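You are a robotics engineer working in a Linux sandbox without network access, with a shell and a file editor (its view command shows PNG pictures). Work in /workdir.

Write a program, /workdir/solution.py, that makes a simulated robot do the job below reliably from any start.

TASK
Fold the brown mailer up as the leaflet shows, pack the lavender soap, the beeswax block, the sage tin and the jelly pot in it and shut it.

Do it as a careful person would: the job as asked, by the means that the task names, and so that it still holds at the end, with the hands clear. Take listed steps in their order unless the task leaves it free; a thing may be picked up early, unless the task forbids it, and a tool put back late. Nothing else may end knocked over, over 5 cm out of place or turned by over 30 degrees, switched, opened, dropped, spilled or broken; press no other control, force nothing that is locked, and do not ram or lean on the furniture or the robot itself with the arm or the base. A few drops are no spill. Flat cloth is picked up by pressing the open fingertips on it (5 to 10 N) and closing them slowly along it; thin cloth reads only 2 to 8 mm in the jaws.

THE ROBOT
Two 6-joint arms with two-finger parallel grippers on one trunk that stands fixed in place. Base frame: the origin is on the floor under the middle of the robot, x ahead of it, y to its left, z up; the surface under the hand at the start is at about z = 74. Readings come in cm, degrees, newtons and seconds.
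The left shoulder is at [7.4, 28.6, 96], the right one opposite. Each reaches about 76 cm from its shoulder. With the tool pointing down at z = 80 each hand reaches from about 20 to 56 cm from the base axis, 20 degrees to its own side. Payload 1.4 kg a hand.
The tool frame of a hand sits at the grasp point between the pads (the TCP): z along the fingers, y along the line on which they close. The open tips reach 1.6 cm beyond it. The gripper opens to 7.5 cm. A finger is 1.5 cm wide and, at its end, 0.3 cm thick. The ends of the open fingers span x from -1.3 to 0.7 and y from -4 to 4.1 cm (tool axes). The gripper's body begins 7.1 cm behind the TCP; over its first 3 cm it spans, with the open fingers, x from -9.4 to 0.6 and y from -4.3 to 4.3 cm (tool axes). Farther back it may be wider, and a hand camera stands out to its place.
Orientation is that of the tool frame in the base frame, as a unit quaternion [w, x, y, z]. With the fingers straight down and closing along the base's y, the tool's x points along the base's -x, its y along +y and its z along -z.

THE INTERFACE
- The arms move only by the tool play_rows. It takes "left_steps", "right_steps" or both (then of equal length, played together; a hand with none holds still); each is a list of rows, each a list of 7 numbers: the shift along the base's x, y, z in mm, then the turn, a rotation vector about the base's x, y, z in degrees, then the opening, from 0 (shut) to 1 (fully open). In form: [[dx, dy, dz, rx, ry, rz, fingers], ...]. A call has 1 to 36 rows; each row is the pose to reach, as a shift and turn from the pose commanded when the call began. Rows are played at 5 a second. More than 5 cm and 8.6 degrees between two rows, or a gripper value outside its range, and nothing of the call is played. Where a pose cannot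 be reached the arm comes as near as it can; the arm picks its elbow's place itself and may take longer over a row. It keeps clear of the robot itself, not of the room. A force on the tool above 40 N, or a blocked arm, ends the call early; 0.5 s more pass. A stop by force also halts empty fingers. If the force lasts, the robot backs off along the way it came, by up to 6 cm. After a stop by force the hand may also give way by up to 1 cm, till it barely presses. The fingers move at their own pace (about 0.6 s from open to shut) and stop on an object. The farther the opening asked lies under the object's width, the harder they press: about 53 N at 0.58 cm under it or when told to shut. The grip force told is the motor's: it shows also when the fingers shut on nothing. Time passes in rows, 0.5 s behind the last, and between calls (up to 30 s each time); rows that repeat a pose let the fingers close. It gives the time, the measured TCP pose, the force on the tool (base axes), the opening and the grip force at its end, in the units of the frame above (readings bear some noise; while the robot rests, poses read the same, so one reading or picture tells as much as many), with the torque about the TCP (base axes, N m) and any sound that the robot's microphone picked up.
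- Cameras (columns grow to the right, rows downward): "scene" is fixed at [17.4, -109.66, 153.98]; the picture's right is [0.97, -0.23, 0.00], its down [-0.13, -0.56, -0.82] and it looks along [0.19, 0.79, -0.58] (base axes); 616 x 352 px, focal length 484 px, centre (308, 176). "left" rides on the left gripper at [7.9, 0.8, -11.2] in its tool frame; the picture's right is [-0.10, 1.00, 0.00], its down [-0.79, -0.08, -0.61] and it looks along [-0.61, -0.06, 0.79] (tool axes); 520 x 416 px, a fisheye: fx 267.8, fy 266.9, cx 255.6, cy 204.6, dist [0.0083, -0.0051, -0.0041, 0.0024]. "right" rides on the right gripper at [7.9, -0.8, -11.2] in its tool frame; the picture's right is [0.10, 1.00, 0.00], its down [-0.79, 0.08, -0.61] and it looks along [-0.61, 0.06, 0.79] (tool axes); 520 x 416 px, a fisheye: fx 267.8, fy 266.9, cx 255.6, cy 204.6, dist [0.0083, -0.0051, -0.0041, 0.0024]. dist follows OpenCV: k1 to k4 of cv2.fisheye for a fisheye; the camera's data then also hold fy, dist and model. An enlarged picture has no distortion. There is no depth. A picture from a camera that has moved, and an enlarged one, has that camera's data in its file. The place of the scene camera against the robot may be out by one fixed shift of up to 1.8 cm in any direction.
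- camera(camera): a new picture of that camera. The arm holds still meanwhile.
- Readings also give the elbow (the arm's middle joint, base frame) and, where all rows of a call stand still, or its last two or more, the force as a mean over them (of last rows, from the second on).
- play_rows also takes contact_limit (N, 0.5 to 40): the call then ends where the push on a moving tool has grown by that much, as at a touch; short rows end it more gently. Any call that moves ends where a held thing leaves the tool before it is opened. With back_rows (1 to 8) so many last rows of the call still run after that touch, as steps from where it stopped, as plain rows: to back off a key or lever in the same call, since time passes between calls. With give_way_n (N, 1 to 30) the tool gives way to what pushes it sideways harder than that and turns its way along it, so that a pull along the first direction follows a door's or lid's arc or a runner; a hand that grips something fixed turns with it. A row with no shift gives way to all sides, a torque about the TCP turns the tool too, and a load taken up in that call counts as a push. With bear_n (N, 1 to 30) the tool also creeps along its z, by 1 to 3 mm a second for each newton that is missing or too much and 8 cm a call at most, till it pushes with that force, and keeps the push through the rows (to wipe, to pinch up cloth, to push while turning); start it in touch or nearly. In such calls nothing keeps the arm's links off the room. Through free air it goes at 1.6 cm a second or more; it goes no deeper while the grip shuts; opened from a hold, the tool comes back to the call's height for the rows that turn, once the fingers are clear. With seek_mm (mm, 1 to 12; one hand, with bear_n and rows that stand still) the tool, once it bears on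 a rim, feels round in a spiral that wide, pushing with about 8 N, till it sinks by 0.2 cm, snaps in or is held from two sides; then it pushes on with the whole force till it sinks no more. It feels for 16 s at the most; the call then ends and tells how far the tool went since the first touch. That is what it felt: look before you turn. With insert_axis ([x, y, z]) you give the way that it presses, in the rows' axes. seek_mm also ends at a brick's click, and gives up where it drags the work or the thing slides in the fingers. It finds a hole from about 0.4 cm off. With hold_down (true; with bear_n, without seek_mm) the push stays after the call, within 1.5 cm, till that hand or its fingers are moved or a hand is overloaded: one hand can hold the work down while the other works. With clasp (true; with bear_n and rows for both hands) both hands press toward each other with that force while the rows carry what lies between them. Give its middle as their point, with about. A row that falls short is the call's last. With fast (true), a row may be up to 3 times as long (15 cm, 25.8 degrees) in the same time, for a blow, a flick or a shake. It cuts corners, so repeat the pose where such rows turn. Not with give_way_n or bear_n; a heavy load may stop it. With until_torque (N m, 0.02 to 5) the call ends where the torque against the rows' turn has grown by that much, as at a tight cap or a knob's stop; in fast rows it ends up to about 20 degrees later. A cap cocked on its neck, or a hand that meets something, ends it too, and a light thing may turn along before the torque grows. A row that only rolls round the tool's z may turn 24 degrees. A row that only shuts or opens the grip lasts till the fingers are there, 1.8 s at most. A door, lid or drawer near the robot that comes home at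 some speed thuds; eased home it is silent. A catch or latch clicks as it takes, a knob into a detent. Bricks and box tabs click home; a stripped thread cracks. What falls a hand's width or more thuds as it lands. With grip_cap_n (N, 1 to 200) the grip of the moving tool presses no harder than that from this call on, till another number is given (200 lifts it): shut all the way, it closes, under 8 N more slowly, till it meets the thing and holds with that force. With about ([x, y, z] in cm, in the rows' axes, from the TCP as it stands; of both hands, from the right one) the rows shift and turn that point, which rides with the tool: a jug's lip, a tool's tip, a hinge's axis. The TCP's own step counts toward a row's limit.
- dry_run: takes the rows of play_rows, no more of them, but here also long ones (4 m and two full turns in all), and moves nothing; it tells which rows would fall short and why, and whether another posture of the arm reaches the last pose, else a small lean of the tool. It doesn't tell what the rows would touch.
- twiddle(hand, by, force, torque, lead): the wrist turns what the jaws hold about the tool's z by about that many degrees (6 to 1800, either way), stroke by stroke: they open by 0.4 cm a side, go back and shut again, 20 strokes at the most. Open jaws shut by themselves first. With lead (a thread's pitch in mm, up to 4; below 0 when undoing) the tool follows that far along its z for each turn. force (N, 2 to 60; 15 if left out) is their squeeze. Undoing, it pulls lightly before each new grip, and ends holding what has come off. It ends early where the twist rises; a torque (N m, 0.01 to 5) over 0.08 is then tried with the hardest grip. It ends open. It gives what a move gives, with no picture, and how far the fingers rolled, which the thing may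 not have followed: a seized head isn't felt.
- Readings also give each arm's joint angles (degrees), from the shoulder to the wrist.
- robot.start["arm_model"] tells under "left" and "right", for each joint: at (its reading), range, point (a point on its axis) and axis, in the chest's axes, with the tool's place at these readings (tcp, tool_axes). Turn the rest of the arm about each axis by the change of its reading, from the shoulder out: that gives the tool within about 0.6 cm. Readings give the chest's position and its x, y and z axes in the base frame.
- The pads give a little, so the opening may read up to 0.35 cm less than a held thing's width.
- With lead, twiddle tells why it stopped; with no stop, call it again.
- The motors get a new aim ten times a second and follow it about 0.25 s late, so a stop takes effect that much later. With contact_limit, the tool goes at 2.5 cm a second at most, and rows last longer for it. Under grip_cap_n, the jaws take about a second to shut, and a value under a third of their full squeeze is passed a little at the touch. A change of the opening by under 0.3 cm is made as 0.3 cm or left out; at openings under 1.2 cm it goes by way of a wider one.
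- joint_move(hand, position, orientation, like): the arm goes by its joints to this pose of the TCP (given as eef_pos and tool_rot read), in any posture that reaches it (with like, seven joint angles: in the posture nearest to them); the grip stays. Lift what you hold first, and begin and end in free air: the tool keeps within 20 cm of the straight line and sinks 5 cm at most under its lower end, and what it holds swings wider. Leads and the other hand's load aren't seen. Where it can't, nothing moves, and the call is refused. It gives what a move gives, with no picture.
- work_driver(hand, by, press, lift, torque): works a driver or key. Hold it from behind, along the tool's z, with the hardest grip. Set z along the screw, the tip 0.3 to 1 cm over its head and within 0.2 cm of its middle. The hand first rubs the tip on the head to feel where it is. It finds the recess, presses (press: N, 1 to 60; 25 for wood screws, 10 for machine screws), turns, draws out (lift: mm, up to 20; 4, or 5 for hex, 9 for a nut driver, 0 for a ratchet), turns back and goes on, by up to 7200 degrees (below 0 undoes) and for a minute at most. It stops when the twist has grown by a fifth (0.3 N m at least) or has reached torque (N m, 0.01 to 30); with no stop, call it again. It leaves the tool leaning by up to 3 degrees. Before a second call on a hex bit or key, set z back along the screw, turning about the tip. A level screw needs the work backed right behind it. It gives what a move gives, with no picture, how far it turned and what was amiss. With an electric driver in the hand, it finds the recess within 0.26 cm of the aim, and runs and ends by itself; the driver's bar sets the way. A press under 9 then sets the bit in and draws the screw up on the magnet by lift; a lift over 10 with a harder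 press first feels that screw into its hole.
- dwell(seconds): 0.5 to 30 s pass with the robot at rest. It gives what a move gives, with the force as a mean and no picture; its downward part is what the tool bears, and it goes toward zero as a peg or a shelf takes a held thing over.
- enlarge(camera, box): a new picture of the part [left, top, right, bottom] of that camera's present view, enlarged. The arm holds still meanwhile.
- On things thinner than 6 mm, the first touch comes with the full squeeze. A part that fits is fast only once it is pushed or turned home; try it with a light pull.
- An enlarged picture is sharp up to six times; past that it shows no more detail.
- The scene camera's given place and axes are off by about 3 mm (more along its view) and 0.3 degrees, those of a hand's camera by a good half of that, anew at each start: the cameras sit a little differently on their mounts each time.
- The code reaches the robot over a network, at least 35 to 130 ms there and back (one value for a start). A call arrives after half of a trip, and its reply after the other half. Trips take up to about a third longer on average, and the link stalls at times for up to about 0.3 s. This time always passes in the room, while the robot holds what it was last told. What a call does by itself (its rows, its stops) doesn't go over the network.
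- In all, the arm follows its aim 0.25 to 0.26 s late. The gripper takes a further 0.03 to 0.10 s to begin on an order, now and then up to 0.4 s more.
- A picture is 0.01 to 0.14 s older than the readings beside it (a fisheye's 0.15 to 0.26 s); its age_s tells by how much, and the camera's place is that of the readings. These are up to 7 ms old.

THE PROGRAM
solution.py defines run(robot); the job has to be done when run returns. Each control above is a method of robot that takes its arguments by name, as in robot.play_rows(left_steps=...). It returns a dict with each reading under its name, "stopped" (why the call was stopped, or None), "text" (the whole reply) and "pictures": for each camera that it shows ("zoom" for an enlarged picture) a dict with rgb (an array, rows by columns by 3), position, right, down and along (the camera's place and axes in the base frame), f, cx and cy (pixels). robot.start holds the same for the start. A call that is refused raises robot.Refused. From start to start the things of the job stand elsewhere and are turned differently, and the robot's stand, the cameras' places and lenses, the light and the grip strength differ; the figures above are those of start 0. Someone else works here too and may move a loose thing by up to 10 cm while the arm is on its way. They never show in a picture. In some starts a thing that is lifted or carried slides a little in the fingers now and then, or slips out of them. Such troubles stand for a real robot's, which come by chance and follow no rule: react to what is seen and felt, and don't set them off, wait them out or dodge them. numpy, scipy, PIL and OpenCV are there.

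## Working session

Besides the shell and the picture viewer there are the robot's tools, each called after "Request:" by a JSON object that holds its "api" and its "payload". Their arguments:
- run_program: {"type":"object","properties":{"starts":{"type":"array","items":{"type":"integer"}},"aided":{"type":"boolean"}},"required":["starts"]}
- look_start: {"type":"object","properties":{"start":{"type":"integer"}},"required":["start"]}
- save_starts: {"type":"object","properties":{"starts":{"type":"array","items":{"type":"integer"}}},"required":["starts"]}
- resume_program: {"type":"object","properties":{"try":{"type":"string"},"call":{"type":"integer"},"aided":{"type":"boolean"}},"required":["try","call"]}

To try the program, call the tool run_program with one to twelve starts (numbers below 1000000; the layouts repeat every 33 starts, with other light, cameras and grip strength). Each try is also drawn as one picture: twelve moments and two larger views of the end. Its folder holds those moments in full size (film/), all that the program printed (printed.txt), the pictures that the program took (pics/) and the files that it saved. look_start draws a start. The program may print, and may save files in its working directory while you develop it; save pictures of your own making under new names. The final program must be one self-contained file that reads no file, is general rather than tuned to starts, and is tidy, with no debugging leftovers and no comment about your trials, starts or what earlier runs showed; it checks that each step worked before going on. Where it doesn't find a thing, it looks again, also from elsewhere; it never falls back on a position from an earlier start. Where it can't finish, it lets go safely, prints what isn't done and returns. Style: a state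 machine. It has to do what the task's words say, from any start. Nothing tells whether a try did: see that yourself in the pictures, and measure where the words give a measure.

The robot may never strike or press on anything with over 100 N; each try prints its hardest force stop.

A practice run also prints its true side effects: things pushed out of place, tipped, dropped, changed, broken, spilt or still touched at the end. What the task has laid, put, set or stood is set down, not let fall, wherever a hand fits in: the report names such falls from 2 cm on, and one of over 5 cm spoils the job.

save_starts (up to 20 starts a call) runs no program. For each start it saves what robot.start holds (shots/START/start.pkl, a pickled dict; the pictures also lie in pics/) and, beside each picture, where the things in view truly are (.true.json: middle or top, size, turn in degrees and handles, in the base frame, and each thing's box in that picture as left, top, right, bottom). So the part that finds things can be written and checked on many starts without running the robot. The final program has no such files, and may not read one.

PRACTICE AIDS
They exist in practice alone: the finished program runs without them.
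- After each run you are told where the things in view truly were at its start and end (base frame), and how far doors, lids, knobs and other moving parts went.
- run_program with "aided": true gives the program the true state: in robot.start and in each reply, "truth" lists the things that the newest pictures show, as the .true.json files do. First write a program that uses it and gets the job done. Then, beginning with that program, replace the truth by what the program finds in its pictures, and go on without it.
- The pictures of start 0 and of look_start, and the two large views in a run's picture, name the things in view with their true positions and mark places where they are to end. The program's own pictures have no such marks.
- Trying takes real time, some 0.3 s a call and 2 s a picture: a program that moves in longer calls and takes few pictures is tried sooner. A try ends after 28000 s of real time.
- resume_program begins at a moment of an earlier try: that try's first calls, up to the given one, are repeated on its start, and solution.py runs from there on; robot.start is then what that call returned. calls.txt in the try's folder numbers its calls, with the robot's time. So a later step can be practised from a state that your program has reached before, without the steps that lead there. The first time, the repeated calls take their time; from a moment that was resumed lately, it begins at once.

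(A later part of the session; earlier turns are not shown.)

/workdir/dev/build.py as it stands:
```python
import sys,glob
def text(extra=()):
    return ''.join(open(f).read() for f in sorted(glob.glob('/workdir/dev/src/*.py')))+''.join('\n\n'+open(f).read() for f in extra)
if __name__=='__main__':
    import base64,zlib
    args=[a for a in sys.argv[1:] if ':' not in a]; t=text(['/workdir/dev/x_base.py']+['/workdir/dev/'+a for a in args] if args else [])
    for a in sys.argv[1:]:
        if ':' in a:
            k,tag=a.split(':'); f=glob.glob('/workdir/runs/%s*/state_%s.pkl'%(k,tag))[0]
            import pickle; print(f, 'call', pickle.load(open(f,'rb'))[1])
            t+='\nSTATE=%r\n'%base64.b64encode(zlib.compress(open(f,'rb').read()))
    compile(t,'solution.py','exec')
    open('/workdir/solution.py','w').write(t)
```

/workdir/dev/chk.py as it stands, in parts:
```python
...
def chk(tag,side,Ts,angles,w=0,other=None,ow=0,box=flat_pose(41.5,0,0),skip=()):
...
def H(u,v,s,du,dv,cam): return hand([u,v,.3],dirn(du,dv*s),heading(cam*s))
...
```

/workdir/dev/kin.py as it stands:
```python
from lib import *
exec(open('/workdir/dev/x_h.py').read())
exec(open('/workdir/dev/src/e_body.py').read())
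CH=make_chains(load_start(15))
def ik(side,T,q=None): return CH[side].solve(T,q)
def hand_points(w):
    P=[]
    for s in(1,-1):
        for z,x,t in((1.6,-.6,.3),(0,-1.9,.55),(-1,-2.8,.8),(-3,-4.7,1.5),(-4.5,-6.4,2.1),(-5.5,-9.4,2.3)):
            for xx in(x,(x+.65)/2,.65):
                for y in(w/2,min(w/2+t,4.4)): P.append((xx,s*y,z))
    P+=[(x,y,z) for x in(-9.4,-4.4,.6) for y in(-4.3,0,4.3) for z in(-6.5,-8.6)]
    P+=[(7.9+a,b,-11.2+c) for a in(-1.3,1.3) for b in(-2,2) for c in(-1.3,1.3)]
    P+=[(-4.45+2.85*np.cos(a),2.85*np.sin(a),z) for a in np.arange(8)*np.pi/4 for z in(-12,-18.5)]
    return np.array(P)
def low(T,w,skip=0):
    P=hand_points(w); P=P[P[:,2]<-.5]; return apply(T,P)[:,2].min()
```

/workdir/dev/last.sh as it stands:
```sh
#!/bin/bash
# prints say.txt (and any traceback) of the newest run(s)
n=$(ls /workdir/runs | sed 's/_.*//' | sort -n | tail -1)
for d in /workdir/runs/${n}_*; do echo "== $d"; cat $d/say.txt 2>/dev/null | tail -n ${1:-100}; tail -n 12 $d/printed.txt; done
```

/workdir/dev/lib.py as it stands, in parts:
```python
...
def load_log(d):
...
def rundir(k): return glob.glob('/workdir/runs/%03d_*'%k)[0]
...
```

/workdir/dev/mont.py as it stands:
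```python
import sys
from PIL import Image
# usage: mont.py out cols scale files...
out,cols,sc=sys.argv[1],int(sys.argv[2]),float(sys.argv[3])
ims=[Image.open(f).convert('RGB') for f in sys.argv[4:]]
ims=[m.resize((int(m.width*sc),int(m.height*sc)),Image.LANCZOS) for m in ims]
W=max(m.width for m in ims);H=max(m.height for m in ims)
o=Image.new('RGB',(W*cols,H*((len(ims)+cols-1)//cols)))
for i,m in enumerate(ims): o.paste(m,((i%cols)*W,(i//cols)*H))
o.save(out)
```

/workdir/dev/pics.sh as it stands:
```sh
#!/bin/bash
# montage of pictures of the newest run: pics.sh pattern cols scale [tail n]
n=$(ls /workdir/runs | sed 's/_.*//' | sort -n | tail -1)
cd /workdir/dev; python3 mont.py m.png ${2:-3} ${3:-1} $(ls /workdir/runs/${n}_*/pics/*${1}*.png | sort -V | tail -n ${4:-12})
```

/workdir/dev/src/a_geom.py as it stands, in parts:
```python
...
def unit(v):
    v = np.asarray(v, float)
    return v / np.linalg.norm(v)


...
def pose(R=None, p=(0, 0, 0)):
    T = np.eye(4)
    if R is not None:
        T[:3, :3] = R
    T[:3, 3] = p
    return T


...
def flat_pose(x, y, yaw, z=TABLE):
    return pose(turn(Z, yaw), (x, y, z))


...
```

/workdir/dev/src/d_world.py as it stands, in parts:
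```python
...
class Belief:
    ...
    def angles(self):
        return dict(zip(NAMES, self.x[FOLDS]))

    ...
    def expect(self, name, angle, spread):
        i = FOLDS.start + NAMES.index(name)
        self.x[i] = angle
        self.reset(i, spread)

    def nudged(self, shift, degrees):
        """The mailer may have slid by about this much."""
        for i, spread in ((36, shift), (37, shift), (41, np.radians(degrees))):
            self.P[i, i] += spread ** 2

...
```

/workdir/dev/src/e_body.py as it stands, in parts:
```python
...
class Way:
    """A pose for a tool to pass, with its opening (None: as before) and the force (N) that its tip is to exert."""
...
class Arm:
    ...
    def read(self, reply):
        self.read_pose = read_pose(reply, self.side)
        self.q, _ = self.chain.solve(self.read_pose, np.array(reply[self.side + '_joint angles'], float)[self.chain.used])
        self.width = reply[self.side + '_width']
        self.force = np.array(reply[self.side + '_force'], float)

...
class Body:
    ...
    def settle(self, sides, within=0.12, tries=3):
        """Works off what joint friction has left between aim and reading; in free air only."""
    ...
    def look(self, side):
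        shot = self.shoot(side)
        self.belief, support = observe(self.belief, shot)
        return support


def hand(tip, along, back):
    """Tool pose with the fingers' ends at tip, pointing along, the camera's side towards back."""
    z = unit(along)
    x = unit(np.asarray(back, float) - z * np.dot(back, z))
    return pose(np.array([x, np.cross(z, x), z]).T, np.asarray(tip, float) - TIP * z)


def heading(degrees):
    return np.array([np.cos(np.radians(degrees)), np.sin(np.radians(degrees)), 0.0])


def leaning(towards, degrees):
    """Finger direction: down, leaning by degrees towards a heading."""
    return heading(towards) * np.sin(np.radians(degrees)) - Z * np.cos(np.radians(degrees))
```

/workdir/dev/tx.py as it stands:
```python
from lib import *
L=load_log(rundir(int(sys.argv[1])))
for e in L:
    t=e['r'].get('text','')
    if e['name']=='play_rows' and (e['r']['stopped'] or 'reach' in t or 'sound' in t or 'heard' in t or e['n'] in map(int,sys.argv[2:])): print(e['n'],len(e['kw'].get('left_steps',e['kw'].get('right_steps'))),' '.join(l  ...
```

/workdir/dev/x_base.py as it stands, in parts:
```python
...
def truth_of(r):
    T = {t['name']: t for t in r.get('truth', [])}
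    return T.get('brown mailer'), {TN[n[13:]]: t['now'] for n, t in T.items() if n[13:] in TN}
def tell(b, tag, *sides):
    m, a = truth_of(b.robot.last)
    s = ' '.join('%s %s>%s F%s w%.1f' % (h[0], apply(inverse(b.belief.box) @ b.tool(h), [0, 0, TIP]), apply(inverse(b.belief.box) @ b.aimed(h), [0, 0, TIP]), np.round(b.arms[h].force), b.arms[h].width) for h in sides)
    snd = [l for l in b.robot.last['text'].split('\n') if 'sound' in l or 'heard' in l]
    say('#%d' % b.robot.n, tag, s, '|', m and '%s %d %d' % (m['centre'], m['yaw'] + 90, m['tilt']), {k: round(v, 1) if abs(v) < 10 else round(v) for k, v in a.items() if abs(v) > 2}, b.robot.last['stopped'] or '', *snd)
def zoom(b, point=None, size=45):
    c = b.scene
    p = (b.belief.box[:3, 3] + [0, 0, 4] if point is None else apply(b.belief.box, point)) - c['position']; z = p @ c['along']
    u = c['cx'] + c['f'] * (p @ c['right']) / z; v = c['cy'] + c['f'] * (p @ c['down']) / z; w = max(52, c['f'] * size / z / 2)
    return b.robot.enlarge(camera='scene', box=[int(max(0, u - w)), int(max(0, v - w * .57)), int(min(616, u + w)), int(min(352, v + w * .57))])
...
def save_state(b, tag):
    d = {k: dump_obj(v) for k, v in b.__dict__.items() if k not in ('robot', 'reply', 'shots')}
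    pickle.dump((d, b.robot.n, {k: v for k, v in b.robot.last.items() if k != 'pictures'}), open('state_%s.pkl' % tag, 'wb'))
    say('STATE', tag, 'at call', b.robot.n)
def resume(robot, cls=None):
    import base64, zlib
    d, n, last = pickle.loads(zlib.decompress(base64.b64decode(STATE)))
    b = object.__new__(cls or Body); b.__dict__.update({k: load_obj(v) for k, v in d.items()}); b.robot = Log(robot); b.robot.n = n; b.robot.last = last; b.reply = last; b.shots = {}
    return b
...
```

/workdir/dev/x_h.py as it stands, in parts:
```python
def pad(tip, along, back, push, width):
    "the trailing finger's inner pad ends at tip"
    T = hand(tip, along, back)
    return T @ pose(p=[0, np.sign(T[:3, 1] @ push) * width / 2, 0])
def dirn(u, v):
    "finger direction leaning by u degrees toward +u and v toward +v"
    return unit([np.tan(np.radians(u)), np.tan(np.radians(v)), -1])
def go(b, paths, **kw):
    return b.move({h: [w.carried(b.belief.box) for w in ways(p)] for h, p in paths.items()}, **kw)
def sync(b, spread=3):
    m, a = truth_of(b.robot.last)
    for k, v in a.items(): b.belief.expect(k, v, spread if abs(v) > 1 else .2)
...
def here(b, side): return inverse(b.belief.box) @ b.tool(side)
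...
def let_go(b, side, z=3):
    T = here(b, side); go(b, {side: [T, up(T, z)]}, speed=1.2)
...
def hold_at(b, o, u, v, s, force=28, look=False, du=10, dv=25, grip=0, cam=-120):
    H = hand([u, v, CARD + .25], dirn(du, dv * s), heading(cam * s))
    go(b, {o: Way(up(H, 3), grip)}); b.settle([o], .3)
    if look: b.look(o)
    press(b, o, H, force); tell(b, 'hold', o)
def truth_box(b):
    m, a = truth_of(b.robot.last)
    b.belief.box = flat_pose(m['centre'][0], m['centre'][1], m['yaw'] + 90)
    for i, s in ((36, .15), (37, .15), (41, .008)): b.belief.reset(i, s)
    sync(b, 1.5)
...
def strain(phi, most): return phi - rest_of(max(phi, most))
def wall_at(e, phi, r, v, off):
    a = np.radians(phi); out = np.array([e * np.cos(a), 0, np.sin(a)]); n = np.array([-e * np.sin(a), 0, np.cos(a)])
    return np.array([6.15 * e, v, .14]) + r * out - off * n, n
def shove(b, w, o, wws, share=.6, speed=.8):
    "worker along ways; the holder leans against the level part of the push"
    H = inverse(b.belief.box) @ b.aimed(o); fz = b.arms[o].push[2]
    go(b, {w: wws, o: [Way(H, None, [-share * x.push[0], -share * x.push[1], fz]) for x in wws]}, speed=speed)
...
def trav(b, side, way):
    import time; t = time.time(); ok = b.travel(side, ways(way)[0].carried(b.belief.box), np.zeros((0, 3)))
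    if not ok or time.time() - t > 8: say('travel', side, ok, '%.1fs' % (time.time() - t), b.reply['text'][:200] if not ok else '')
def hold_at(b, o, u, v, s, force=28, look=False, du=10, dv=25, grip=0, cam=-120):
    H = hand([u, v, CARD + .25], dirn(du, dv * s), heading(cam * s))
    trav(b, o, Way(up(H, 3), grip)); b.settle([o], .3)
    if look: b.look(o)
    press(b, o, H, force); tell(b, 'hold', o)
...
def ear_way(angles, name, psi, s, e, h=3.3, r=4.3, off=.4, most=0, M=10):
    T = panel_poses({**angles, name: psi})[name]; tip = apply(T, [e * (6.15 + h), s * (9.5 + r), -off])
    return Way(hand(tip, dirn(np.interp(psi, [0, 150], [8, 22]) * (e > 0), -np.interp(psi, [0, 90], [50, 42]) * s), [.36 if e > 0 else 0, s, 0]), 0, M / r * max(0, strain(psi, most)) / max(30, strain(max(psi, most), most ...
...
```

Request:
{"api": "resume_program", "payload": {"try": "043_start15", "call": 200, "aided": true}}

```text
start 15: the program crashed; ended at 361 s after 25 calls; force stops 0; side effects: gift box right side is still touched; picture: runs/047_start15/film.png
truly, at the start (base frame, cm): brown mailer middle [34.4, 0.3, 74.1], turned -90.0 degrees; lavender soap middle [55.4, -23.8, 75.2], turned -66.0 degrees; brown mailer inside top [34.8, 0.3, 74.3], turned -90.0 degrees; beeswax block middle [42.8, 37.0, 75.0], turned -31.0 degrees; sage tin middle [64.9, 20.8, 75.2], turned 13.0 degrees; jelly pot middle [63.5, -21.9, 75.9], turned -15.0 degrees; brown mailer left outer wall middle [34.3, 13.3, 74.1], turned to 0.0 degrees (shut 90.0, open 0.0); brown mailer right outer wall middle [34.5, -12.7, 74.1], turned to 0.0 degrees (shut 90.0, open 0.0); brown mailer left wall top middle [34.3, 16.8, 74.1], turned to 0.0 degrees (shut 90.0, open 0.0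); brown mailer left front ear middle [25.2, 12.5, 74.1], turned to -0.0 degrees (shut 90.0, open 0.0); brown mailer right wall top middle [34.5, -16.1, 74.1], turned to 0.0 degrees (shut 90.0, open 0.0); brown mailer right front ear middle [25.3, -12.0, 74.1], turned to -0.0 degrees (shut 90.0, open 0.0); brown mailer left inner wall middle [34.3, 20.3, 74.1], turned to 0.0 degrees (shut 90.0, open 0.0); brown mailer right inner wall middle [34.6, -19.6, 74.1], turned to 0.0 degrees (shut 90.0, open 0.0); brown mailer right back ear middle [43.7, -11.8, 74.1], turned to 0.0 degrees (shut 90.0, open 0.0); brown mailer front wall middle [25.1, 0.3, 74.1], turned to 0.0 degrees (shut 90.0, open 0.0)
truly, at the end (base frame, cm): brown mailer middle [45.8, -0.9, 74.2], turned -88.0 degrees; lavender soap middle [55.6, -23.8, 75.2], turned -69.0 degrees; brown mailer inside top [46.2, -0.8, 74.3], turned -88.0 degrees; beeswax block middle [42.8, 37.0, 75.0], turned -31.0 degrees; sage tin middle [64.9, 20.8, 75.2], turned 13.0 degrees; jelly pot middle [63.5, -21.9, 75.9], turned -15.0 degrees; brown mailer right wall top middle [46.4, -17.3, 74.2], turned to 0.7 degrees (shut 90.0, open 0.0); brown mailer right outer wall middle [46.3, -13.9, 74.1], turned to -0.0 degrees (shut 90.0, open 0.0); brown mailer right inner wall middle [46.6, -20.8, 74.2], turned to 0.1 degrees (shut 90.0, open 0.0); brown mailer right front ear middle [39.6, -13.3, 77.1], turned to -3.3 degrees (shut 90.0, open 0.0); brown mailer right back ear middle [53.9, -12.8, 76.8], turned to -1.3 degrees (shut 90.0, open 0.0); brown mailer front wall middle [39.3, -1.1, 77.2], turned to 82.3 degrees (shut 90.0, open 0.0); brown mailer right lid wing middle [57.9, -11.5, 85.3], turned to 1.2 degrees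 (shut 90.0, open 0.0); brown mailer left inner wall middle [45.1, 19.0, 74.3], turned to 1.0 degrees (shut 90.0, open 0.0); brown mailer back wall middle [53.4, -0.6, 77.0], turned to 63.2 degrees (shut 90.0, open 0.0); brown mailer left wall top middle [45.2, 15.6, 74.2], turned to 1.0 degrees (shut 90.0, open 0.0)
truly, parts that move: brown mailer left outer wall turns from 90 (shut) to 0 (open) degrees: 0 at the start, 0 to 0.8 on the way, 0 at the end; brown mailer right outer wall turns from 90 (shut) to 0 (open) degrees: 0 at the start, 0 to 0.5 on the way, -0 at the end; brown mailer left wall top turns from 90 (shut) to 0 (open) degrees: 0 at the start, 0 to 1.2 on the way, 1 at the end; brown mailer left front ear turns from 90 (shut) to 0 (open) degrees: -0 at the start, -12.8 to -0 on the way, -3.3 at the end; brown mailer right wall top turns from 90 (shut) to 0 (open) degrees: 0 at the start, 0 to 0.9 on the way, 0.7 at the end; brown mailer right front ear turns from 90 (shut) to 0 (open) degrees: -0 at the start, -12.8 to 1.2 on the way, -3.3 at the end; brown mailer left inner wall turns from 90 (shut) to 0 (open) degrees: 0 at the start, 0 to 1.1 on the way, 1 at the end; brown mailer right inner wall turns from 90 (shut) to 0 (open) degrees: 0 at the start, 0 to 0.1 on the way, 0.1 at the end
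Traceback (most recent call last):
  File "solution.py", line 1138, in run
    crush_back(b, 'left', 'right', 1, 141, ((145, 8), (152, 14), (158, 20), (164, 26), (168, 31)))
    ~~~~~~~~~~^^^^^^^^^^^^^^^^^^^^^^^^^^^^^^^^^^^^^^^^^^^^^^^^^^^^^^^^^^^^^^^^^^^^^^^^^^^^^^^^^^^^
  File "solution.py", line 1104, in crush_back
    trav(b, w, wing_way(s, a, most, v=17)); b.settle([w]); b.look(w); go(b, {w: wing_way(s, a, most)})
    ~~~~^^^^^^^^^^^^^^^^^^^^^^^^^^^^^^^^^^
  File "solution.py", line 1061, in trav
    import time; t = time.time(); ok = b.travel(side, ways(way)[0].carried(b.belief.box), np.zeros((0, 3)))
                                       ~~~~~~~~^^^^^^^^^^^^^^^^^^^^^^^^^^^^^^^^^^^^^^^^^^^^^^^^^^^^^^^^^^^^
  File "solution.py", line 729, in travel
    path = route.find(arm.aim, self.posture(side, way.T))
                               ~~~~~~~~~~~~^^^^^^^^^^^^^
  File "solution.py", line 720, in posture
    raise Trouble(f'the {side} hand cannot reach {np.round(T[:3, 3], 1)}')
<run_path>.Trouble: the left hand cannot reach [58.1 17.9 83.7]
```

```bash
cd /workdir/dev; ./last.sh | cut -c1-300; ./pics.sh zoom 3 0.8 6
```

```text
== /workdir/runs/047_start15
#201 pushed r [-1.9 -4.4  4.9]>[-2.  -4.3  4.6] F[-4. -0.  4.] w2.4 l [-0.7  3.1 -0.5]>[0.1 3.1 0.5] F[ 4. -3. 26.] w0.0 | [44.1, -1.0, 74.1] 3 0 {'front': 133, 'back': 63} 
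#205 above r [-1.4 -4.2  5.3]>[-2.  -4.3  4.6] F[-2. -2.  3.] w2.4 l [-2.8  7.4  6.1]>[-2.9  7.5  5.9] F[ 2. -2. -1.] w0.0 | [45.3, -0.7, 74.1] 4 0 {'front': 124, 'back': 63} 
#207 crush 6 l [-3.6  8.2  2.6]>[-2.5  7.5  3.6] F[-0. -1.  3.] w0.0 r [-1.7 -4.1  4.6]>[-1.6 -4.3  4.3] F[-1. -1.  5.] w2.4 | [45.5, -0.7, 74.1] 3 0 {'front': 124, 'back': 63} 
#208 crush 11 l [-4.3  8.9  1. ]>[-2.2  7.5  3.2] F[-3. -0.  4.] w0.0 r [-1.5 -4.1  3.8]>[-1.2 -4.3  3.8] F[1. 0. 8.] w2.5 | [45.4, -0.8, 74.1] 2 0 {'front': 135, 'back': 63} 
#209 crush 15 l [-5.3  9.6  0. ]>[-1.9  7.5  2.9] F[-3. -1.  7.] w0.0 r [-1.4 -4.1  3.4]>[-0.9 -4.3  3.4] F[ 0.  1. 13.] w2.5 | [45.4, -0.8, 74.1] 2 0 {'frontearL': -3.4, 'front': 138, 'frontearR': -3.4, 'back': 63} 
#210 crush 19 l [-5.3  9.6 -0.1]>[-1.7  7.5  2.5] F[-2. -1. 13.] w0.0 r [-1.4 -4.1  3.1]>[-0.7 -4.3  3. ] F[-0.  1. 18.] w2.4 | [45.4, -0.8, 74.1] 2 0 {'frontearL': -6.8, 'front': 141, 'frontearR': -6.8, 'back': 63} 
#211 crush 23 l [-5.4  9.6 -0.2]>[-1.5  7.5  2.1] F[-3. -1. 18.] w0.0 r [-1.7 -4.2  2.4]>[-0.6 -4.3  2.6] F[-2.  1. 24.] w2.3 | [45.4, -0.8, 74.1] 2 0 {'frontearL': -12, 'front': 143, 'frontearR': -12, 'back': 63} 
#213 eased r [-3.2 -4.9  3.4]>[-1.9 -4.3  4.7] F[ 0.  1. -0.] w2.4 l [ 1.   3.8 -0.1]>[0.8 3.5 0.5] F[ 0. -1. 19.] w0.0 | [45.8, -0.9, 74.1] 2 0 {'front': 122, 'frontearR': -3.3, 'frontearL': -3.3, 'back': 63} 
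#215 relaxed r [-7.1 -3.3 11. ]>[-7.8 -4.1  9.7] F[ 2.  1. -1.] w2.4 | [45.8, -0.9, 74.1] 2 0 {'front': 82, 'back': 63, 'frontearL': -3.3, 'frontearR': -3.3, 'wingL': 12} 
STATE a at call 217
press miss -0.05
#225 hold r [ -1.7 -15.   -0.1]>[ -1.4 -14.6   0.5] F[ 4.  2. 19.] w0.0 | [45.8, -0.9, 74.2] 2 0 {'frontearR': -3.3, 'front': 82, 'back': 63, 'frontearL': -3.3} 
  File "solution.py", line 1104, in crush_back
    trav(b, w, wing_way(s, a, most, v=17)); b.settle([w]); b.look(w); go(b, {w: wing_way(s, a, most)})
    ~~~~^^^^^^^^^^^^^^^^^^^^^^^^^^^^^^^^^^
  File "solution.py", line 1061, in trav
    import time; t = time.time(); ok = b.travel(side, ways(way)[0].carried(b.belief.box), np.zeros((0, 3)))
                                       ~~~~~~~~^^^^^^^^^^^^^^^^^^^^^^^^^^^^^^^^^^^^^^^^^^^^^^^^^^^^^^^^^^^^
  File "solution.py", line 729, in travel
    path = route.find(arm.aim, self.posture(side, way.T))
                               ~~~~~~~~~~~~^^^^^^^^^^^^^
  File "solution.py", line 720, in posture
    raise Trouble(f'the {side} hand cannot reach {np.round(T[:3, 3], 1)}')
<run_path>.Trouble: the left hand cannot reach [58.1 17.9 83.7]
```

View /workdir/dev/m.png

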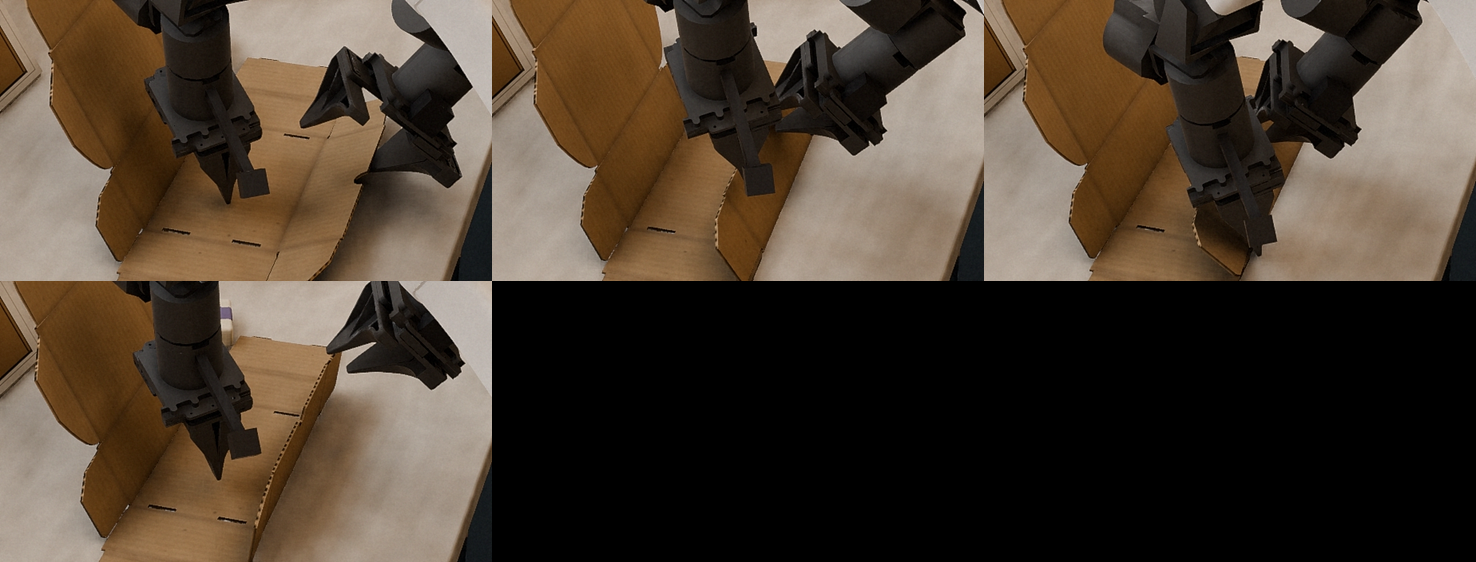

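```bash
cd /workdir/dev; cat > tr.py <<'E'
from lib import *
exec(open('x_base.py').read())
k=int(sys.argv[1])
for name in sys.argv[2:]:
    out=[]; last=None
    for e in load_log(rundir(k)):
        m,a=truth_of(e['r']); v=a.get(name)
        if 'time' in e['r']: t=e['r']['time']
        if v is not None and (last is None or abs(v-last)>.6 or e['name']=='dwell'): out.append('%.0fs:%.0f'%(t,v)); last=v
    print(k,name,' '.join(out))
E
for k in 33 34 35 36 37 38 40 41 43 45 47; do python3 tr.py $k back front 2>&1 | tail -2; done; python3 tr.py 43 frontearL backearL; python3 tr.py 41 backearL; python3 tr.py 44 outerL frontearL innerL topL
```

```text
33 back 64s:16 83s:26 84s:43 86s:60 87s:82 91s:37 92s:33 94s:43 96s:72 98s:98 120s:98 126s:49
33 front 64s:0 120s:0
34 back 126s:49 147s:71
34 front 126s:0
35 back 
35 front 
36 back 179s:59
36 front 188s:0
37 back 126s:49 168s:62 173s:54
37 front 126s:0
38 back 126s:49 162s:64 170s:63 173s:64 174s:64
38 front 126s:0
40 back 175s:63 221s:76 223s:75 224s:65 225s:64 235s:67 242s:72 255s:71
40 front 230s:0 250s:3 255s:22 256s:57 258s:100 260s:102 261s:53
41 back 221s:76 231s:64 236s:70 240s:74 250s:74 317s:75 319s:59
41 front 229s:0 250s:1
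43 back 284s:73 296s:63 367s:66 369s:54 371s:55
43 front 284s:1 307s:2 308s:5 312s:25 314s:58 315s:77 317s:106 319s:131 320s:140 323s:75 324s:73 351s:77 354s:62
45 back 284s:73 316s:138 320s:143 321s:146 322s:148 323s:151 324s:154 326s:162 330s:147
45 front 284s:1
47 back 312s:63
47 front 312s:25 317s:133 321s:125 323s:124 327s:135 328s:138 329s:141 330s:143 337s:122 340s:82
43 frontearL 284s:0 320s:-8 320s:-8 323s:-1 349s:3 351s:85 354s:146 356s:74
43 backearL 286s:-1 364s:-4 367s:80 369s:143 371s:73
41 backearL 213s:-1 314s:-5 317s:77 319s:136 321s:70
44 outerL 373s:0 400s:18 404s:88 407s:41 420s:90 422s:101 424s:103 427s:104 429s:109 430s:112 431s:114 432s:116 433s:117 437s:70
44 frontearL 379s:74 404s:89 407s:74 420s:91 422s:113 424s:120 426s:118 427s:121 429s:137 429s:138 430s:145 431s:148 432s:154 434s:152 437s:88
44 innerL 373s:1 400s:12 404s:8 407s:1 420s:5 422s:13 424s:44 426s:54 427s:57 429s:41 430s:39 431s:36 432s:35 433s:34 434s:57 437s:29
44 topL 373s:1 400s:13 404s:9 407s:1 420s:6 422s:19 427s:18 429s:29 432s:28 434s:48 437s:22
```

```bash
cd /workdir/dev; cat > x_e25.py <<'E'
def run(robot):
    b = resume(robot); w, o, s = 'left', 'right', 1
    truth_box(b); trav(b, w, hand([-2, 22, 16], dirn(0, -30), Y))
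    hold_at(b, o, 0, -4.5, s, 24, du=0, dv=28, cam=-90, look=True)
    name, e, to = 'frontearL', -1, 135
    for i, secs in enumerate((0, 3, 10, 30, 30)):
        sync(b); A = b.belief.angles; W = lambda p, **k: ear_way(A, name, p, s, e, **k)
        if i == 0: trav(b, w, W(-12, r=8.5)); b.settle([w]); b.look(w); A = b.belief.angles; go(b, {w: W(-12)}, speed=1)
        shove(b, w, o, [W(p) for p in np.linspace(40 if i else 0, to, 8)], speed=1); tell(b, 'over', w)
        if secs: b.robot.dwell(seconds=secs); tell(b, 'dwelt %d' % secs, w)
        shove(b, w, o, [W(p, most=to) for p in np.linspace(to, 40, 6)[1:]], speed=1); tell(b, 'rest', w)
    b.robot.dwell(seconds=30); tell(b, 'later', w)
E
python3 build.py x_h.py x_e25.py 047:a
```

```text
/workdir/runs/047_start15/state_a.pkl call 217
```

Request:
{"api": "resume_program", "payload": {"try": "047_start15", "call": 217, "aided": true}}

```text
start 15: the program ran to its end; ended at 502 s after 29 calls; force stops 0; side effects: gift box is still touched; picture: runs/048_start15/film.png
truly, at the start (base frame, cm): brown mailer middle [34.4, 0.3, 74.1], turned -90.0 degrees; lavender soap middle [55.4, -23.8, 75.2], turned -66.0 degrees; brown mailer inside top [34.8, 0.3, 74.3], turned -90.0 degrees; beeswax block middle [42.8, 37.0, 75.0], turned -31.0 degrees; sage tin middle [64.9, 20.8, 75.2], turned 13.0 degrees; jelly pot middle [63.5, -21.9, 75.9], turned -15.0 degrees; brown mailer left outer wall middle [34.3, 13.3, 74.1], turned to 0.0 degrees (shut 90.0, open 0.0); brown mailer right outer wall middle [34.5, -12.7, 74.1], turned to 0.0 degrees (shut 90.0, open 0.0); brown mailer left wall top middle [34.3, 16.8, 74.1], turned to 0.0 degrees (shut 90.0, open 0.0); brown mailer left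 front ear middle [25.2, 12.5, 74.1], turned to -0.0 degrees (shut 90.0, open 0.0); brown mailer right wall top middle [34.5, -16.1, 74.1], turned to 0.0 degrees (shut 90.0, open 0.0); brown mailer right front ear middle [25.3, -12.0, 74.1], turned to -0.0 degrees (shut 90.0, open 0.0); brown mailer left inner wall middle [34.3, 20.3, 74.1], turned to 0.0 degrees (shut 90.0, open 0.0); brown mailer right inner wall middle [34.6, -19.6, 74.1], turned to 0.0 degrees (shut 90.0, open 0.0); brown mailer right back ear middle [43.7, -11.8, 74.1], turned to 0.0 degrees (shut 90.0, open 0.0); brown mailer front wall middle [25.1, 0.3, 74.1], turned to 0.0 degrees (shut 90.0, open 0.0)
truly, at the end (base frame, cm): brown mailer middle [46.8, -2.4, 74.1], turned -95.0 degrees; lavender soap middle [55.6, -23.8, 75.2], turned -69.0 degrees; brown mailer inside top [47.2, -2.5, 74.3], turned -95.0 degrees; beeswax block middle [42.8, 37.0, 75.0], turned -31.0 degrees; sage tin middle [64.9, 20.8, 75.2], turned 13.0 degrees; brown mailer left front ear middle [43.0, 7.6, 77.9], turned to 85.5 degrees (shut 90.0, open 0.0); brown mailer front wall middle [39.6, -1.8, 77.1], turned to 69.4 degrees (shut 90.0, open 0.0); brown mailer right outer wall middle [45.6, -15.4, 74.2], turned to 0.2 degrees (shut 90.0, open 0.0); brown mailer left wall top middle [48.2, 14.0, 74.2], turned to 0.9 degrees (shut 90.0, open 0.0); brown mailer left outer wall middle [47.9, 10.5, 74.1], turned to -0.0 degrees (shut 90.0, open 0.0); brown mailer right front ear middle [38.4, -14.0, 76.9], turned to -3.3 degrees (shut 90.0, open 0.0); brown mailer back wall middle [54.3, -3.1, 77.0], turned to 63.8 degrees (shut 90.0, open 0.0); brown mailer left inner wall middle [48.5, 17.4, 74.3], turned to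 0.9 degrees (shut 90.0, open 0.0); brown mailer right back ear middle [53.2, -15.3, 76.8], turned to -1.2 degrees (shut 90.0, open 0.0); brown mailer right wall top middle [45.3, -18.9, 74.2], turned to 0.7 degrees (shut 90.0, open 0.0); brown mailer right inner wall middle [45.0, -22.3, 74.2], turned to 0.1 degrees (shut 90.0, open 0.0)
truly, parts that move: brown mailer left outer wall turns from 90 (shut) to 0 (open) degrees: 0 at the start, 0 to 0.7 on the way, -0 at the end; brown mailer right outer wall turns from 90 (shut) to 0 (open) degrees: 0 at the start, 0 to 0.4 on the way, 0.2 at the end; brown mailer left wall top turns from 90 (shut) to 0 (open) degrees: 0 at the start, 0 to 1.2 on the way, 0.9 at the end; brown mailer left front ear turns from 90 (shut) to 0 (open) degrees: -0 at the start, -12.8 to 143.1 on the way, 85.5 at the end; brown mailer right wall top turns from 90 (shut) to 0 (open) degrees: 0 at the start, 0 to 0.9 on the way, 0.7 at the end; brown mailer right front ear turns from 90 (shut) to 0 (open) degrees: -0 at the start, -12.8 to 1.2 on the way, -3.3 at the end; brown mailer left inner wall turns from 90 (shut) to 0 (open) degrees: 0 at the start, 0 to 1.1 on the way, 0.9 at the end; brown mailer right inner wall turns from 90 (shut) to 0 (open) degrees: 0 at the start, 0 to 0.1 on the way, 0.1 at the end
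```

```bash
cd /workdir/dev; ./last.sh | cut -c1-300;  python3 tr.py 48 frontearL front
```

```text
== /workdir/runs/048_start15
   #223 look r 0.63 [45.8 -1. ] 2.0 
press miss -0.02
#225 hold r [-1.5 -4.8  0.1]>[-0.8 -4.6  0.6] F[ 3.  1. 16.] w0.0 | [45.8, -0.9, 74.1] 2 0 {'front': 82, 'frontearR': -3.3, 'back': 63} 
   #230 look l 0.76 [45.8 -1. ] 2.1 front 82~3(82) back 63~0(63) frontearR -3~3(-3) backearR -2~2(-1) wingR 0~1(?)
#232 over l [-4.1  7.8  3.4]>[-3.1  6.9  3.9] F[-1.  0.  2.] w0.0 | [46.8, -2.4, 74.1] -5 0 {'frontearL': 11, 'front': 97, 'frontearR': -3.3, 'back': 64} 
#233 rest l [-4.  13.   3.1]>[-4.3 13.1  3.7] F[ 2. -0. -2.] w0.0 | [46.8, -2.4, 74.1] -5 0 {'frontearL': 11, 'front': 82, 'frontearR': -3.3, 'back': 64} 
#234 over l [-3.3  9.3  3.5]>[-3.2  6.8  3.9] F[-0. 12.  9.] w0.0 | [46.8, -2.4, 74.1] -5 0 {'frontearL': 49, 'front': 93, 'frontearR': -3.3, 'back': 64} 
#235 dwelt 3 l [-3.3  9.3  3.5]>[-3.2  6.8  3.9] F[-0. 12.  9.] w0.0 | [46.8, -2.4, 74.1] -5 0 {'frontearL': 49, 'front': 93, 'frontearR': -3.3, 'back': 64} 
#236 rest l [-3.9 13.   3.2]>[-4.3 13.1  3.7] F[ 3. -0. -1.] w0.0 | [46.8, -2.4, 74.1] -5 0 {'frontearL': 26, 'front': 82, 'frontearR': -3.3, 'back': 64} 
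#237 over l [-3.4  9.1  3.4]>[-3.2  6.8  3.9] F[-0. 11.  9.] w0.0 | [46.8, -2.4, 74.1] -5 0 {'frontearL': 52, 'front': 93, 'frontearR': -3.3, 'back': 64} 
#238 dwelt 10 l [-3.4  9.1  3.4]>[-3.2  6.8  3.9] F[-0. 11.  9.] w0.0 | [46.8, -2.4, 74.1] -5 0 {'frontearL': 53, 'front': 93, 'frontearR': -3.3, 'back': 64} 
#239 rest l [-3.9 13.   3.2]>[-4.3 13.1  3.7] F[ 2. -0. -1.] w0.0 | [46.8, -2.4, 74.1] -5 0 {'frontearL': 29, 'front': 82, 'frontearR': -3.3, 'back': 64} 
#240 over l [-3.2  6.5  3.7]>[-3.2  6.8  3.9] F[2. 0. 1.] w0.0 | [46.8, -2.4, 74.1] -5 0 {'frontearL': 136, 'front': 72, 'frontearR': -3.3, 'back': 64} 
#241 dwelt 30 l [-3.2  6.5  3.7]>[-3.2  6.8  3.9] F[2. 0. 1.] w0.0 | [46.8, -2.4, 74.1] -5 0 {'frontearL': 136, 'front': 72, 'frontearR': -3.3, 'back': 64} 
#242 rest l [-3.9 12.9  3.2]>[-4.3 13.1  3.7] F[ 2. -1. -2.] w0.0 | [46.8, -2.4, 74.1] -5 0 {'frontearL': 81, 'front': 71, 'frontearR': -3.3, 'back': 64} 
#243 over l [-4.   6.3  4.4]>[-4.   6.8  4.4] F[1. 2. 1.] w0.0 | [46.8, -2.4, 74.1] -5 0 {'frontearL': 143, 'front': 70, 'frontearR': -3.3, 'back': 64} 
#244 dwelt 30 l [-4.   6.3  4.4]>[-4.   6.8  4.4] F[1. 2. 1.] w0.0 | [46.8, -2.4, 74.1] -5 0 {'frontearL': 143, 'front': 70, 'frontearR': -3.3, 'back': 64} 
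#245 rest l [-4.7 12.9  3.5]>[-5.  13.1  4. ] F[ 3. -1.  0.] w0.0 | [46.8, -2.4, 74.1] -5 0 {'frontearL': 86, 'front': 69, 'frontearR': -3.3, 'back': 64} 
#246 later l [-4.7 12.9  3.5]>[-5.  13.1  4. ] F[ 3. -1.  0.] w0.0 | [46.8, -2.4, 74.1] -5 0 {'frontearL': 86, 'front': 69, 'frontearR': -3.3, 'back': 64} 
48 frontearL 344s:-3 365s:-0 368s:11 375s:49 378s:49 381s:26 384s:52 395s:53 398s:29 401s:136 432s:136 434s:81 438s:143 469s:143 471s:86 502s:86
48 front 344s:82 368s:97 371s:82 375s:93 378s:93 381s:82 384s:93 395s:93 398s:82 401s:72 432s:72 438s:70 469s:70 502s:69
```

```bash
cd /workdir/dev
python3 - <<'E'
import sys; sys.path.insert(0,'/workdir/dev')
from lib import *
exec(open('x_base.py').read())
L=load_log(rundir(48))
for e in L[7:17]:
    r=e['r']; m,a=truth_of(r)
    if 'left_eef_pos' in r: print(e['n'],e['name'],len(e['kw'].get('left_steps',[])),r['left_eef_pos'],r['left_force'],r['right_eef_pos'],r['right_force'],m['centre'],m['yaw']+90,a.get('frontearL'),a.get('front'),r['stopped'])
E
python3 tx.py 48
```

```text
224 play_rows 0 [43.42, 21.3, 91.58] [2.8, -0.9, 0.5] [45.09, -5.44, 76.38] [0.3, 0.4, 6.3] [45.8, -0.9, 74.1] 2.0 None 82.3 None
225 play_rows 0 [43.42, 21.3, 91.58] [3.4, -0.8, -0.2] [44.48, -5.6, 75.88] [3.0, 1.3, 16.2] [45.8, -0.9, 74.1] 2.0 None 82.3 None
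226 play_rows 7 [35.99, 17.33, 78.5] [-0.2, 0.6, 0.3] [44.48, -5.57, 75.89] [3.4, 2.4, 16.9] [45.8, -0.9, 74.1] 2.0 -3.3 82.3 None
227 play_rows 1 [36.77, 17.03, 79.02] [-1.5, -0.1, -0.5] [44.48, -5.57, 75.89] [3.3, 3.3, 16.6] [45.8, -0.9, 74.1] 2.0 -3.3 82.3 None
228 play_rows 1 [36.6, 17.08, 79.06] [0.4, -0.3, -1.1] [44.48, -5.57, 75.89] [3.5, 3.3, 16.6] [45.8, -0.9, 74.1] 2.0 -3.3 82.3 None
229 play_rows 1 [36.59, 17.07, 79.07] [0.8, -0.4, -1.6] [44.48, -5.57, 75.89] [2.2, 3.5, 16.3] [45.8, -0.9, 74.1] 2.0 -3.3 82.3 None
231 play_rows 5 [37.55, 13.28, 79.13] [-2.5, 1.6, 0.8] [44.49, -5.58, 75.89] [3.3, 2.8, 15.1] [45.8, -0.9, 74.1] 2.0 -0.2 82.3 None
232 play_rows 15 [41.08, 7.03, 79.53] [-0.6, 0.5, 2.0] [44.87, -6.55, 75.98] [0.6, 0.0, 15.7] [46.8, -2.4, 74.1] -5.0 10.9 97.4 None
233 play_rows 10 [41.08, 12.64, 79.12] [2.4, -0.2, -1.7] [44.84, -6.64, 75.98] [3.4, 1.7, 17.0] [46.8, -2.4, 74.1] -5.0 11.4 82.4 None
```

View /workdir/runs/048_start15/film.png

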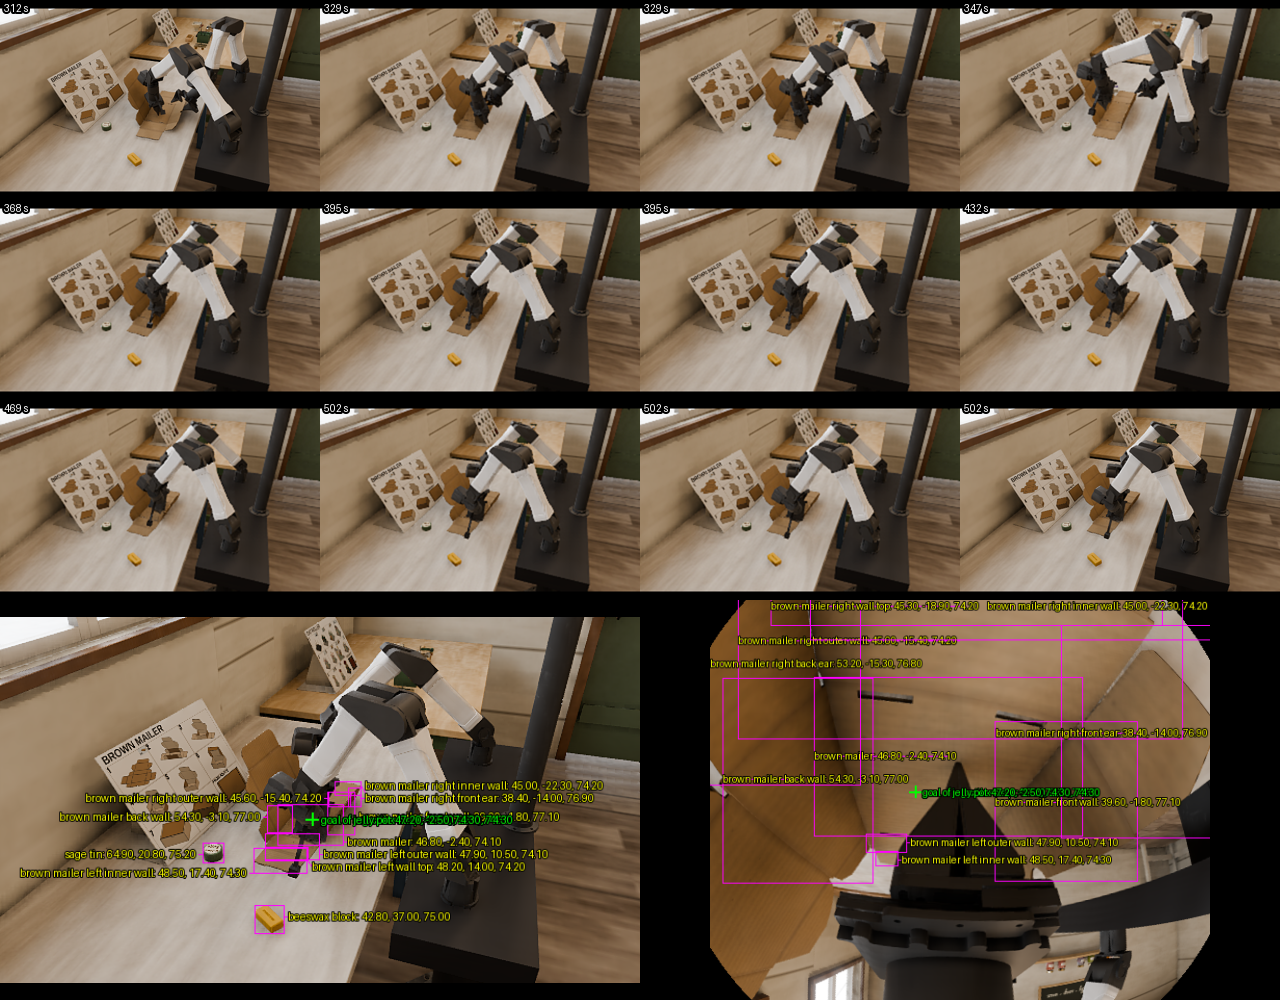

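```bash
cd /workdir/dev; cat >> x_h.py <<'E'
def wing_way(s, phi, most, r=11, v=10.5, off=.6, M=35):
    p, n = wall_at(1, phi, r, v * s, off); return Way(hand(p, dirn(np.interp(phi, [50, 100], [24, 0]), -58 * s), -X), 0, M * max(0, strain(phi, most)) / strain(max(phi, most), most) / r * n)
def fold_ear(b, w, o, name, s, e, to=146, h=1.5):
    A = b.belief.angles; W = lambda p, **k: ear_way(A, name, p, s, e, **{'h': h, **k})
    trav(b, w, W(-12, r=8.5, h=2.5)); b.settle([w]); b.look(w); A = b.belief.angles
    go(b, {w: W(-12)}, speed=1); tell(b, 'behind', w)
    shove(b, w, o, [W(p) for p in np.linspace(0, 35, 3)], speed=1); tell(b, 'third', w)
    shove(b, w, o, [W(p) for p in np.linspace(35, to / 2, 3)[1:]], speed=1); tell(b, 'half', w)
    shove(b, w, o, [W(p) for p in np.linspace(to / 2, to, 5)[1:]], speed=1); b.robot.dwell(seconds=20); tell(b, 'over', w)
    shove(b, w, o, [W(p, most=to) for p in np.linspace(to, 62, 5)[1:]], speed=1)
    go(b, {w: pose(p=[0, 5 * s, 4]) @ here(b, w)}); b.belief.expect(name, 85, 8); b.belief.nudged(.3, 1); b.look(w); tell(b, 'ear done', w)
E
cat > x_e24.py <<'E'
def run(robot):
    b = resume(robot); w, o, s = 'right', 'left', -1
    truth_box(b)
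    P = lambda tip, lean=43, g=7.5: pad(tip, leaning(15, lean), heading(-75), X, g)
    def at(phi, most=0, r=5.0, F=None):
        p, n = wall_at(-1, phi, r, -4, .14); g = np.interp(phi, [25, 50], [6, 2.4]); lean = np.interp(phi, [60, 140], [43, 48])
        if phi < 47: p = wall_at(-1, phi, 6.23, -4, .14)[0] + np.interp(phi, [20, 47], [3, 1.23]) * leaning(0, 43); n = unit(n + .4 * X)
        return Way(P(p, lean, g), g, (33 * max(0, strain(phi, most)) / max(strain(max(phi, most), most), 14) / r if F is None else F) * n)
    shove(b, w, o, [at(p) for p in (40, 50, 60, 75, 90, 105, 120, 135)]); tell(b, 'pushed', w, o)
    for p, F in ((143, 8), (147, 11), (150, 14)):
        shove(b, w, o, [at(p, F=F)]); tell(b, 'press %d' % F, w, o)
    b.robot.dwell(seconds=20); tell(b, 'dwelt', w); zoom(b)
    shove(b, w, o, [at(135, 150), at(115, 150), at(95, 150), at(88, 150)]); go(b, {w: pose(p=-5 * leaning(0, 30)) @ here(b, w)}); tell(b, 'relaxed', w)
    let_go(b, o, 3); truth_box(b)
    trav(b, w, hand([-4, -22, 14], dirn(0, 30), -Y)); trav(b, o, hand([-2, 22, 16], dirn(0, -30), Y))
    w, o, s = 'left', 'right', 1; most = 141
    hold_at(b, o, -1, -14.5 * s, s, 28, du=5, dv=32, cam=-170); a = b.belief.angles['back'] - 8
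    trav(b, w, wing_way(s, a, most, v=17)); b.settle([w]); b.look(w); go(b, {w: wing_way(s, a, most)})
    shove(b, w, o, [wing_way(s, p, most) for p in np.linspace(a, 148, 8)[1:]]); tell(b, 'pushed', w, o)
    for p, M in ((153, 45), (158, 55)):
        shove(b, w, o, [wing_way(s, p, most, M=M)]); tell(b, 'press', w)
    b.robot.dwell(seconds=20); zoom(b); tell(b, 'dwelt', w)
    shove(b, w, o, [wing_way(s, p, 150) for p in np.linspace(140, 72, 5)] + [wing_way(s, 72, 150, v=17)]); let_go(b, o, 4)
    b.belief.expect('back', 84, 6); b.belief.expect('wingL', 18, 6); b.look(w); b.look(o); zoom(b); tell(b, 'relaxed', w)
    save_state(b, 'a')
    hold_at(b, o, 0, -4.5, s, 24, du=0, dv=28, cam=-90, look=True)
    fold_ear(b, w, o, 'frontearL', 1, -1); fold_ear(b, w, o, 'backearL', 1, 1); zoom(b); tell(b, 'ears', w)
    save_state(b, 'b')
E
cat > t11.py <<'E'
from chk import *
B=flat_pose(44.2,-1,3)
ph=[55,70,100,120,140,158]
chk('wing','left',[wing_way(1,55,141,v=17).T]+[wing_way(1,p,146).T for p in ph],[{'back':p+5,'front':84} for p in [55]+ph],other=H(-1,-14.5,1,5,32,-170),box=B,skip=('wingL',))
for n,e in(('frontearL',-1),('backearL',1)):
    A={'back':84,'front':84,'wingL':18}; ps=[-12,0,35,70,110,146]
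    chk(n,'left',[ear_way(A,n,p,1,e,h=1.5).T for p in ps],[{**A,n:max(p,0)} for p in ps],other=H(0,-4.5,1,0,28,-90),box=B)
E
python3 t11.py; python3 build.py x_h.py x_e24.py 043:a
```

```text
wing           ik [31 35 33 31 31 31 31] j5 plate 14.2 table 5.5 hands 25.1 {}
frontearL      ik [40 40 43 47 50 51] j5 plate 14.8 table 1.5 hands 3.9 {'frontearL': -0.3}
backearL       ik [16 16 21 28 34 36] j6 plate 15.5 table 1.9 hands 3.2 {'backearL': -0.3, 'wingL': 0.1}
/workdir/runs/043_start15/state_a.pkl call 200
```

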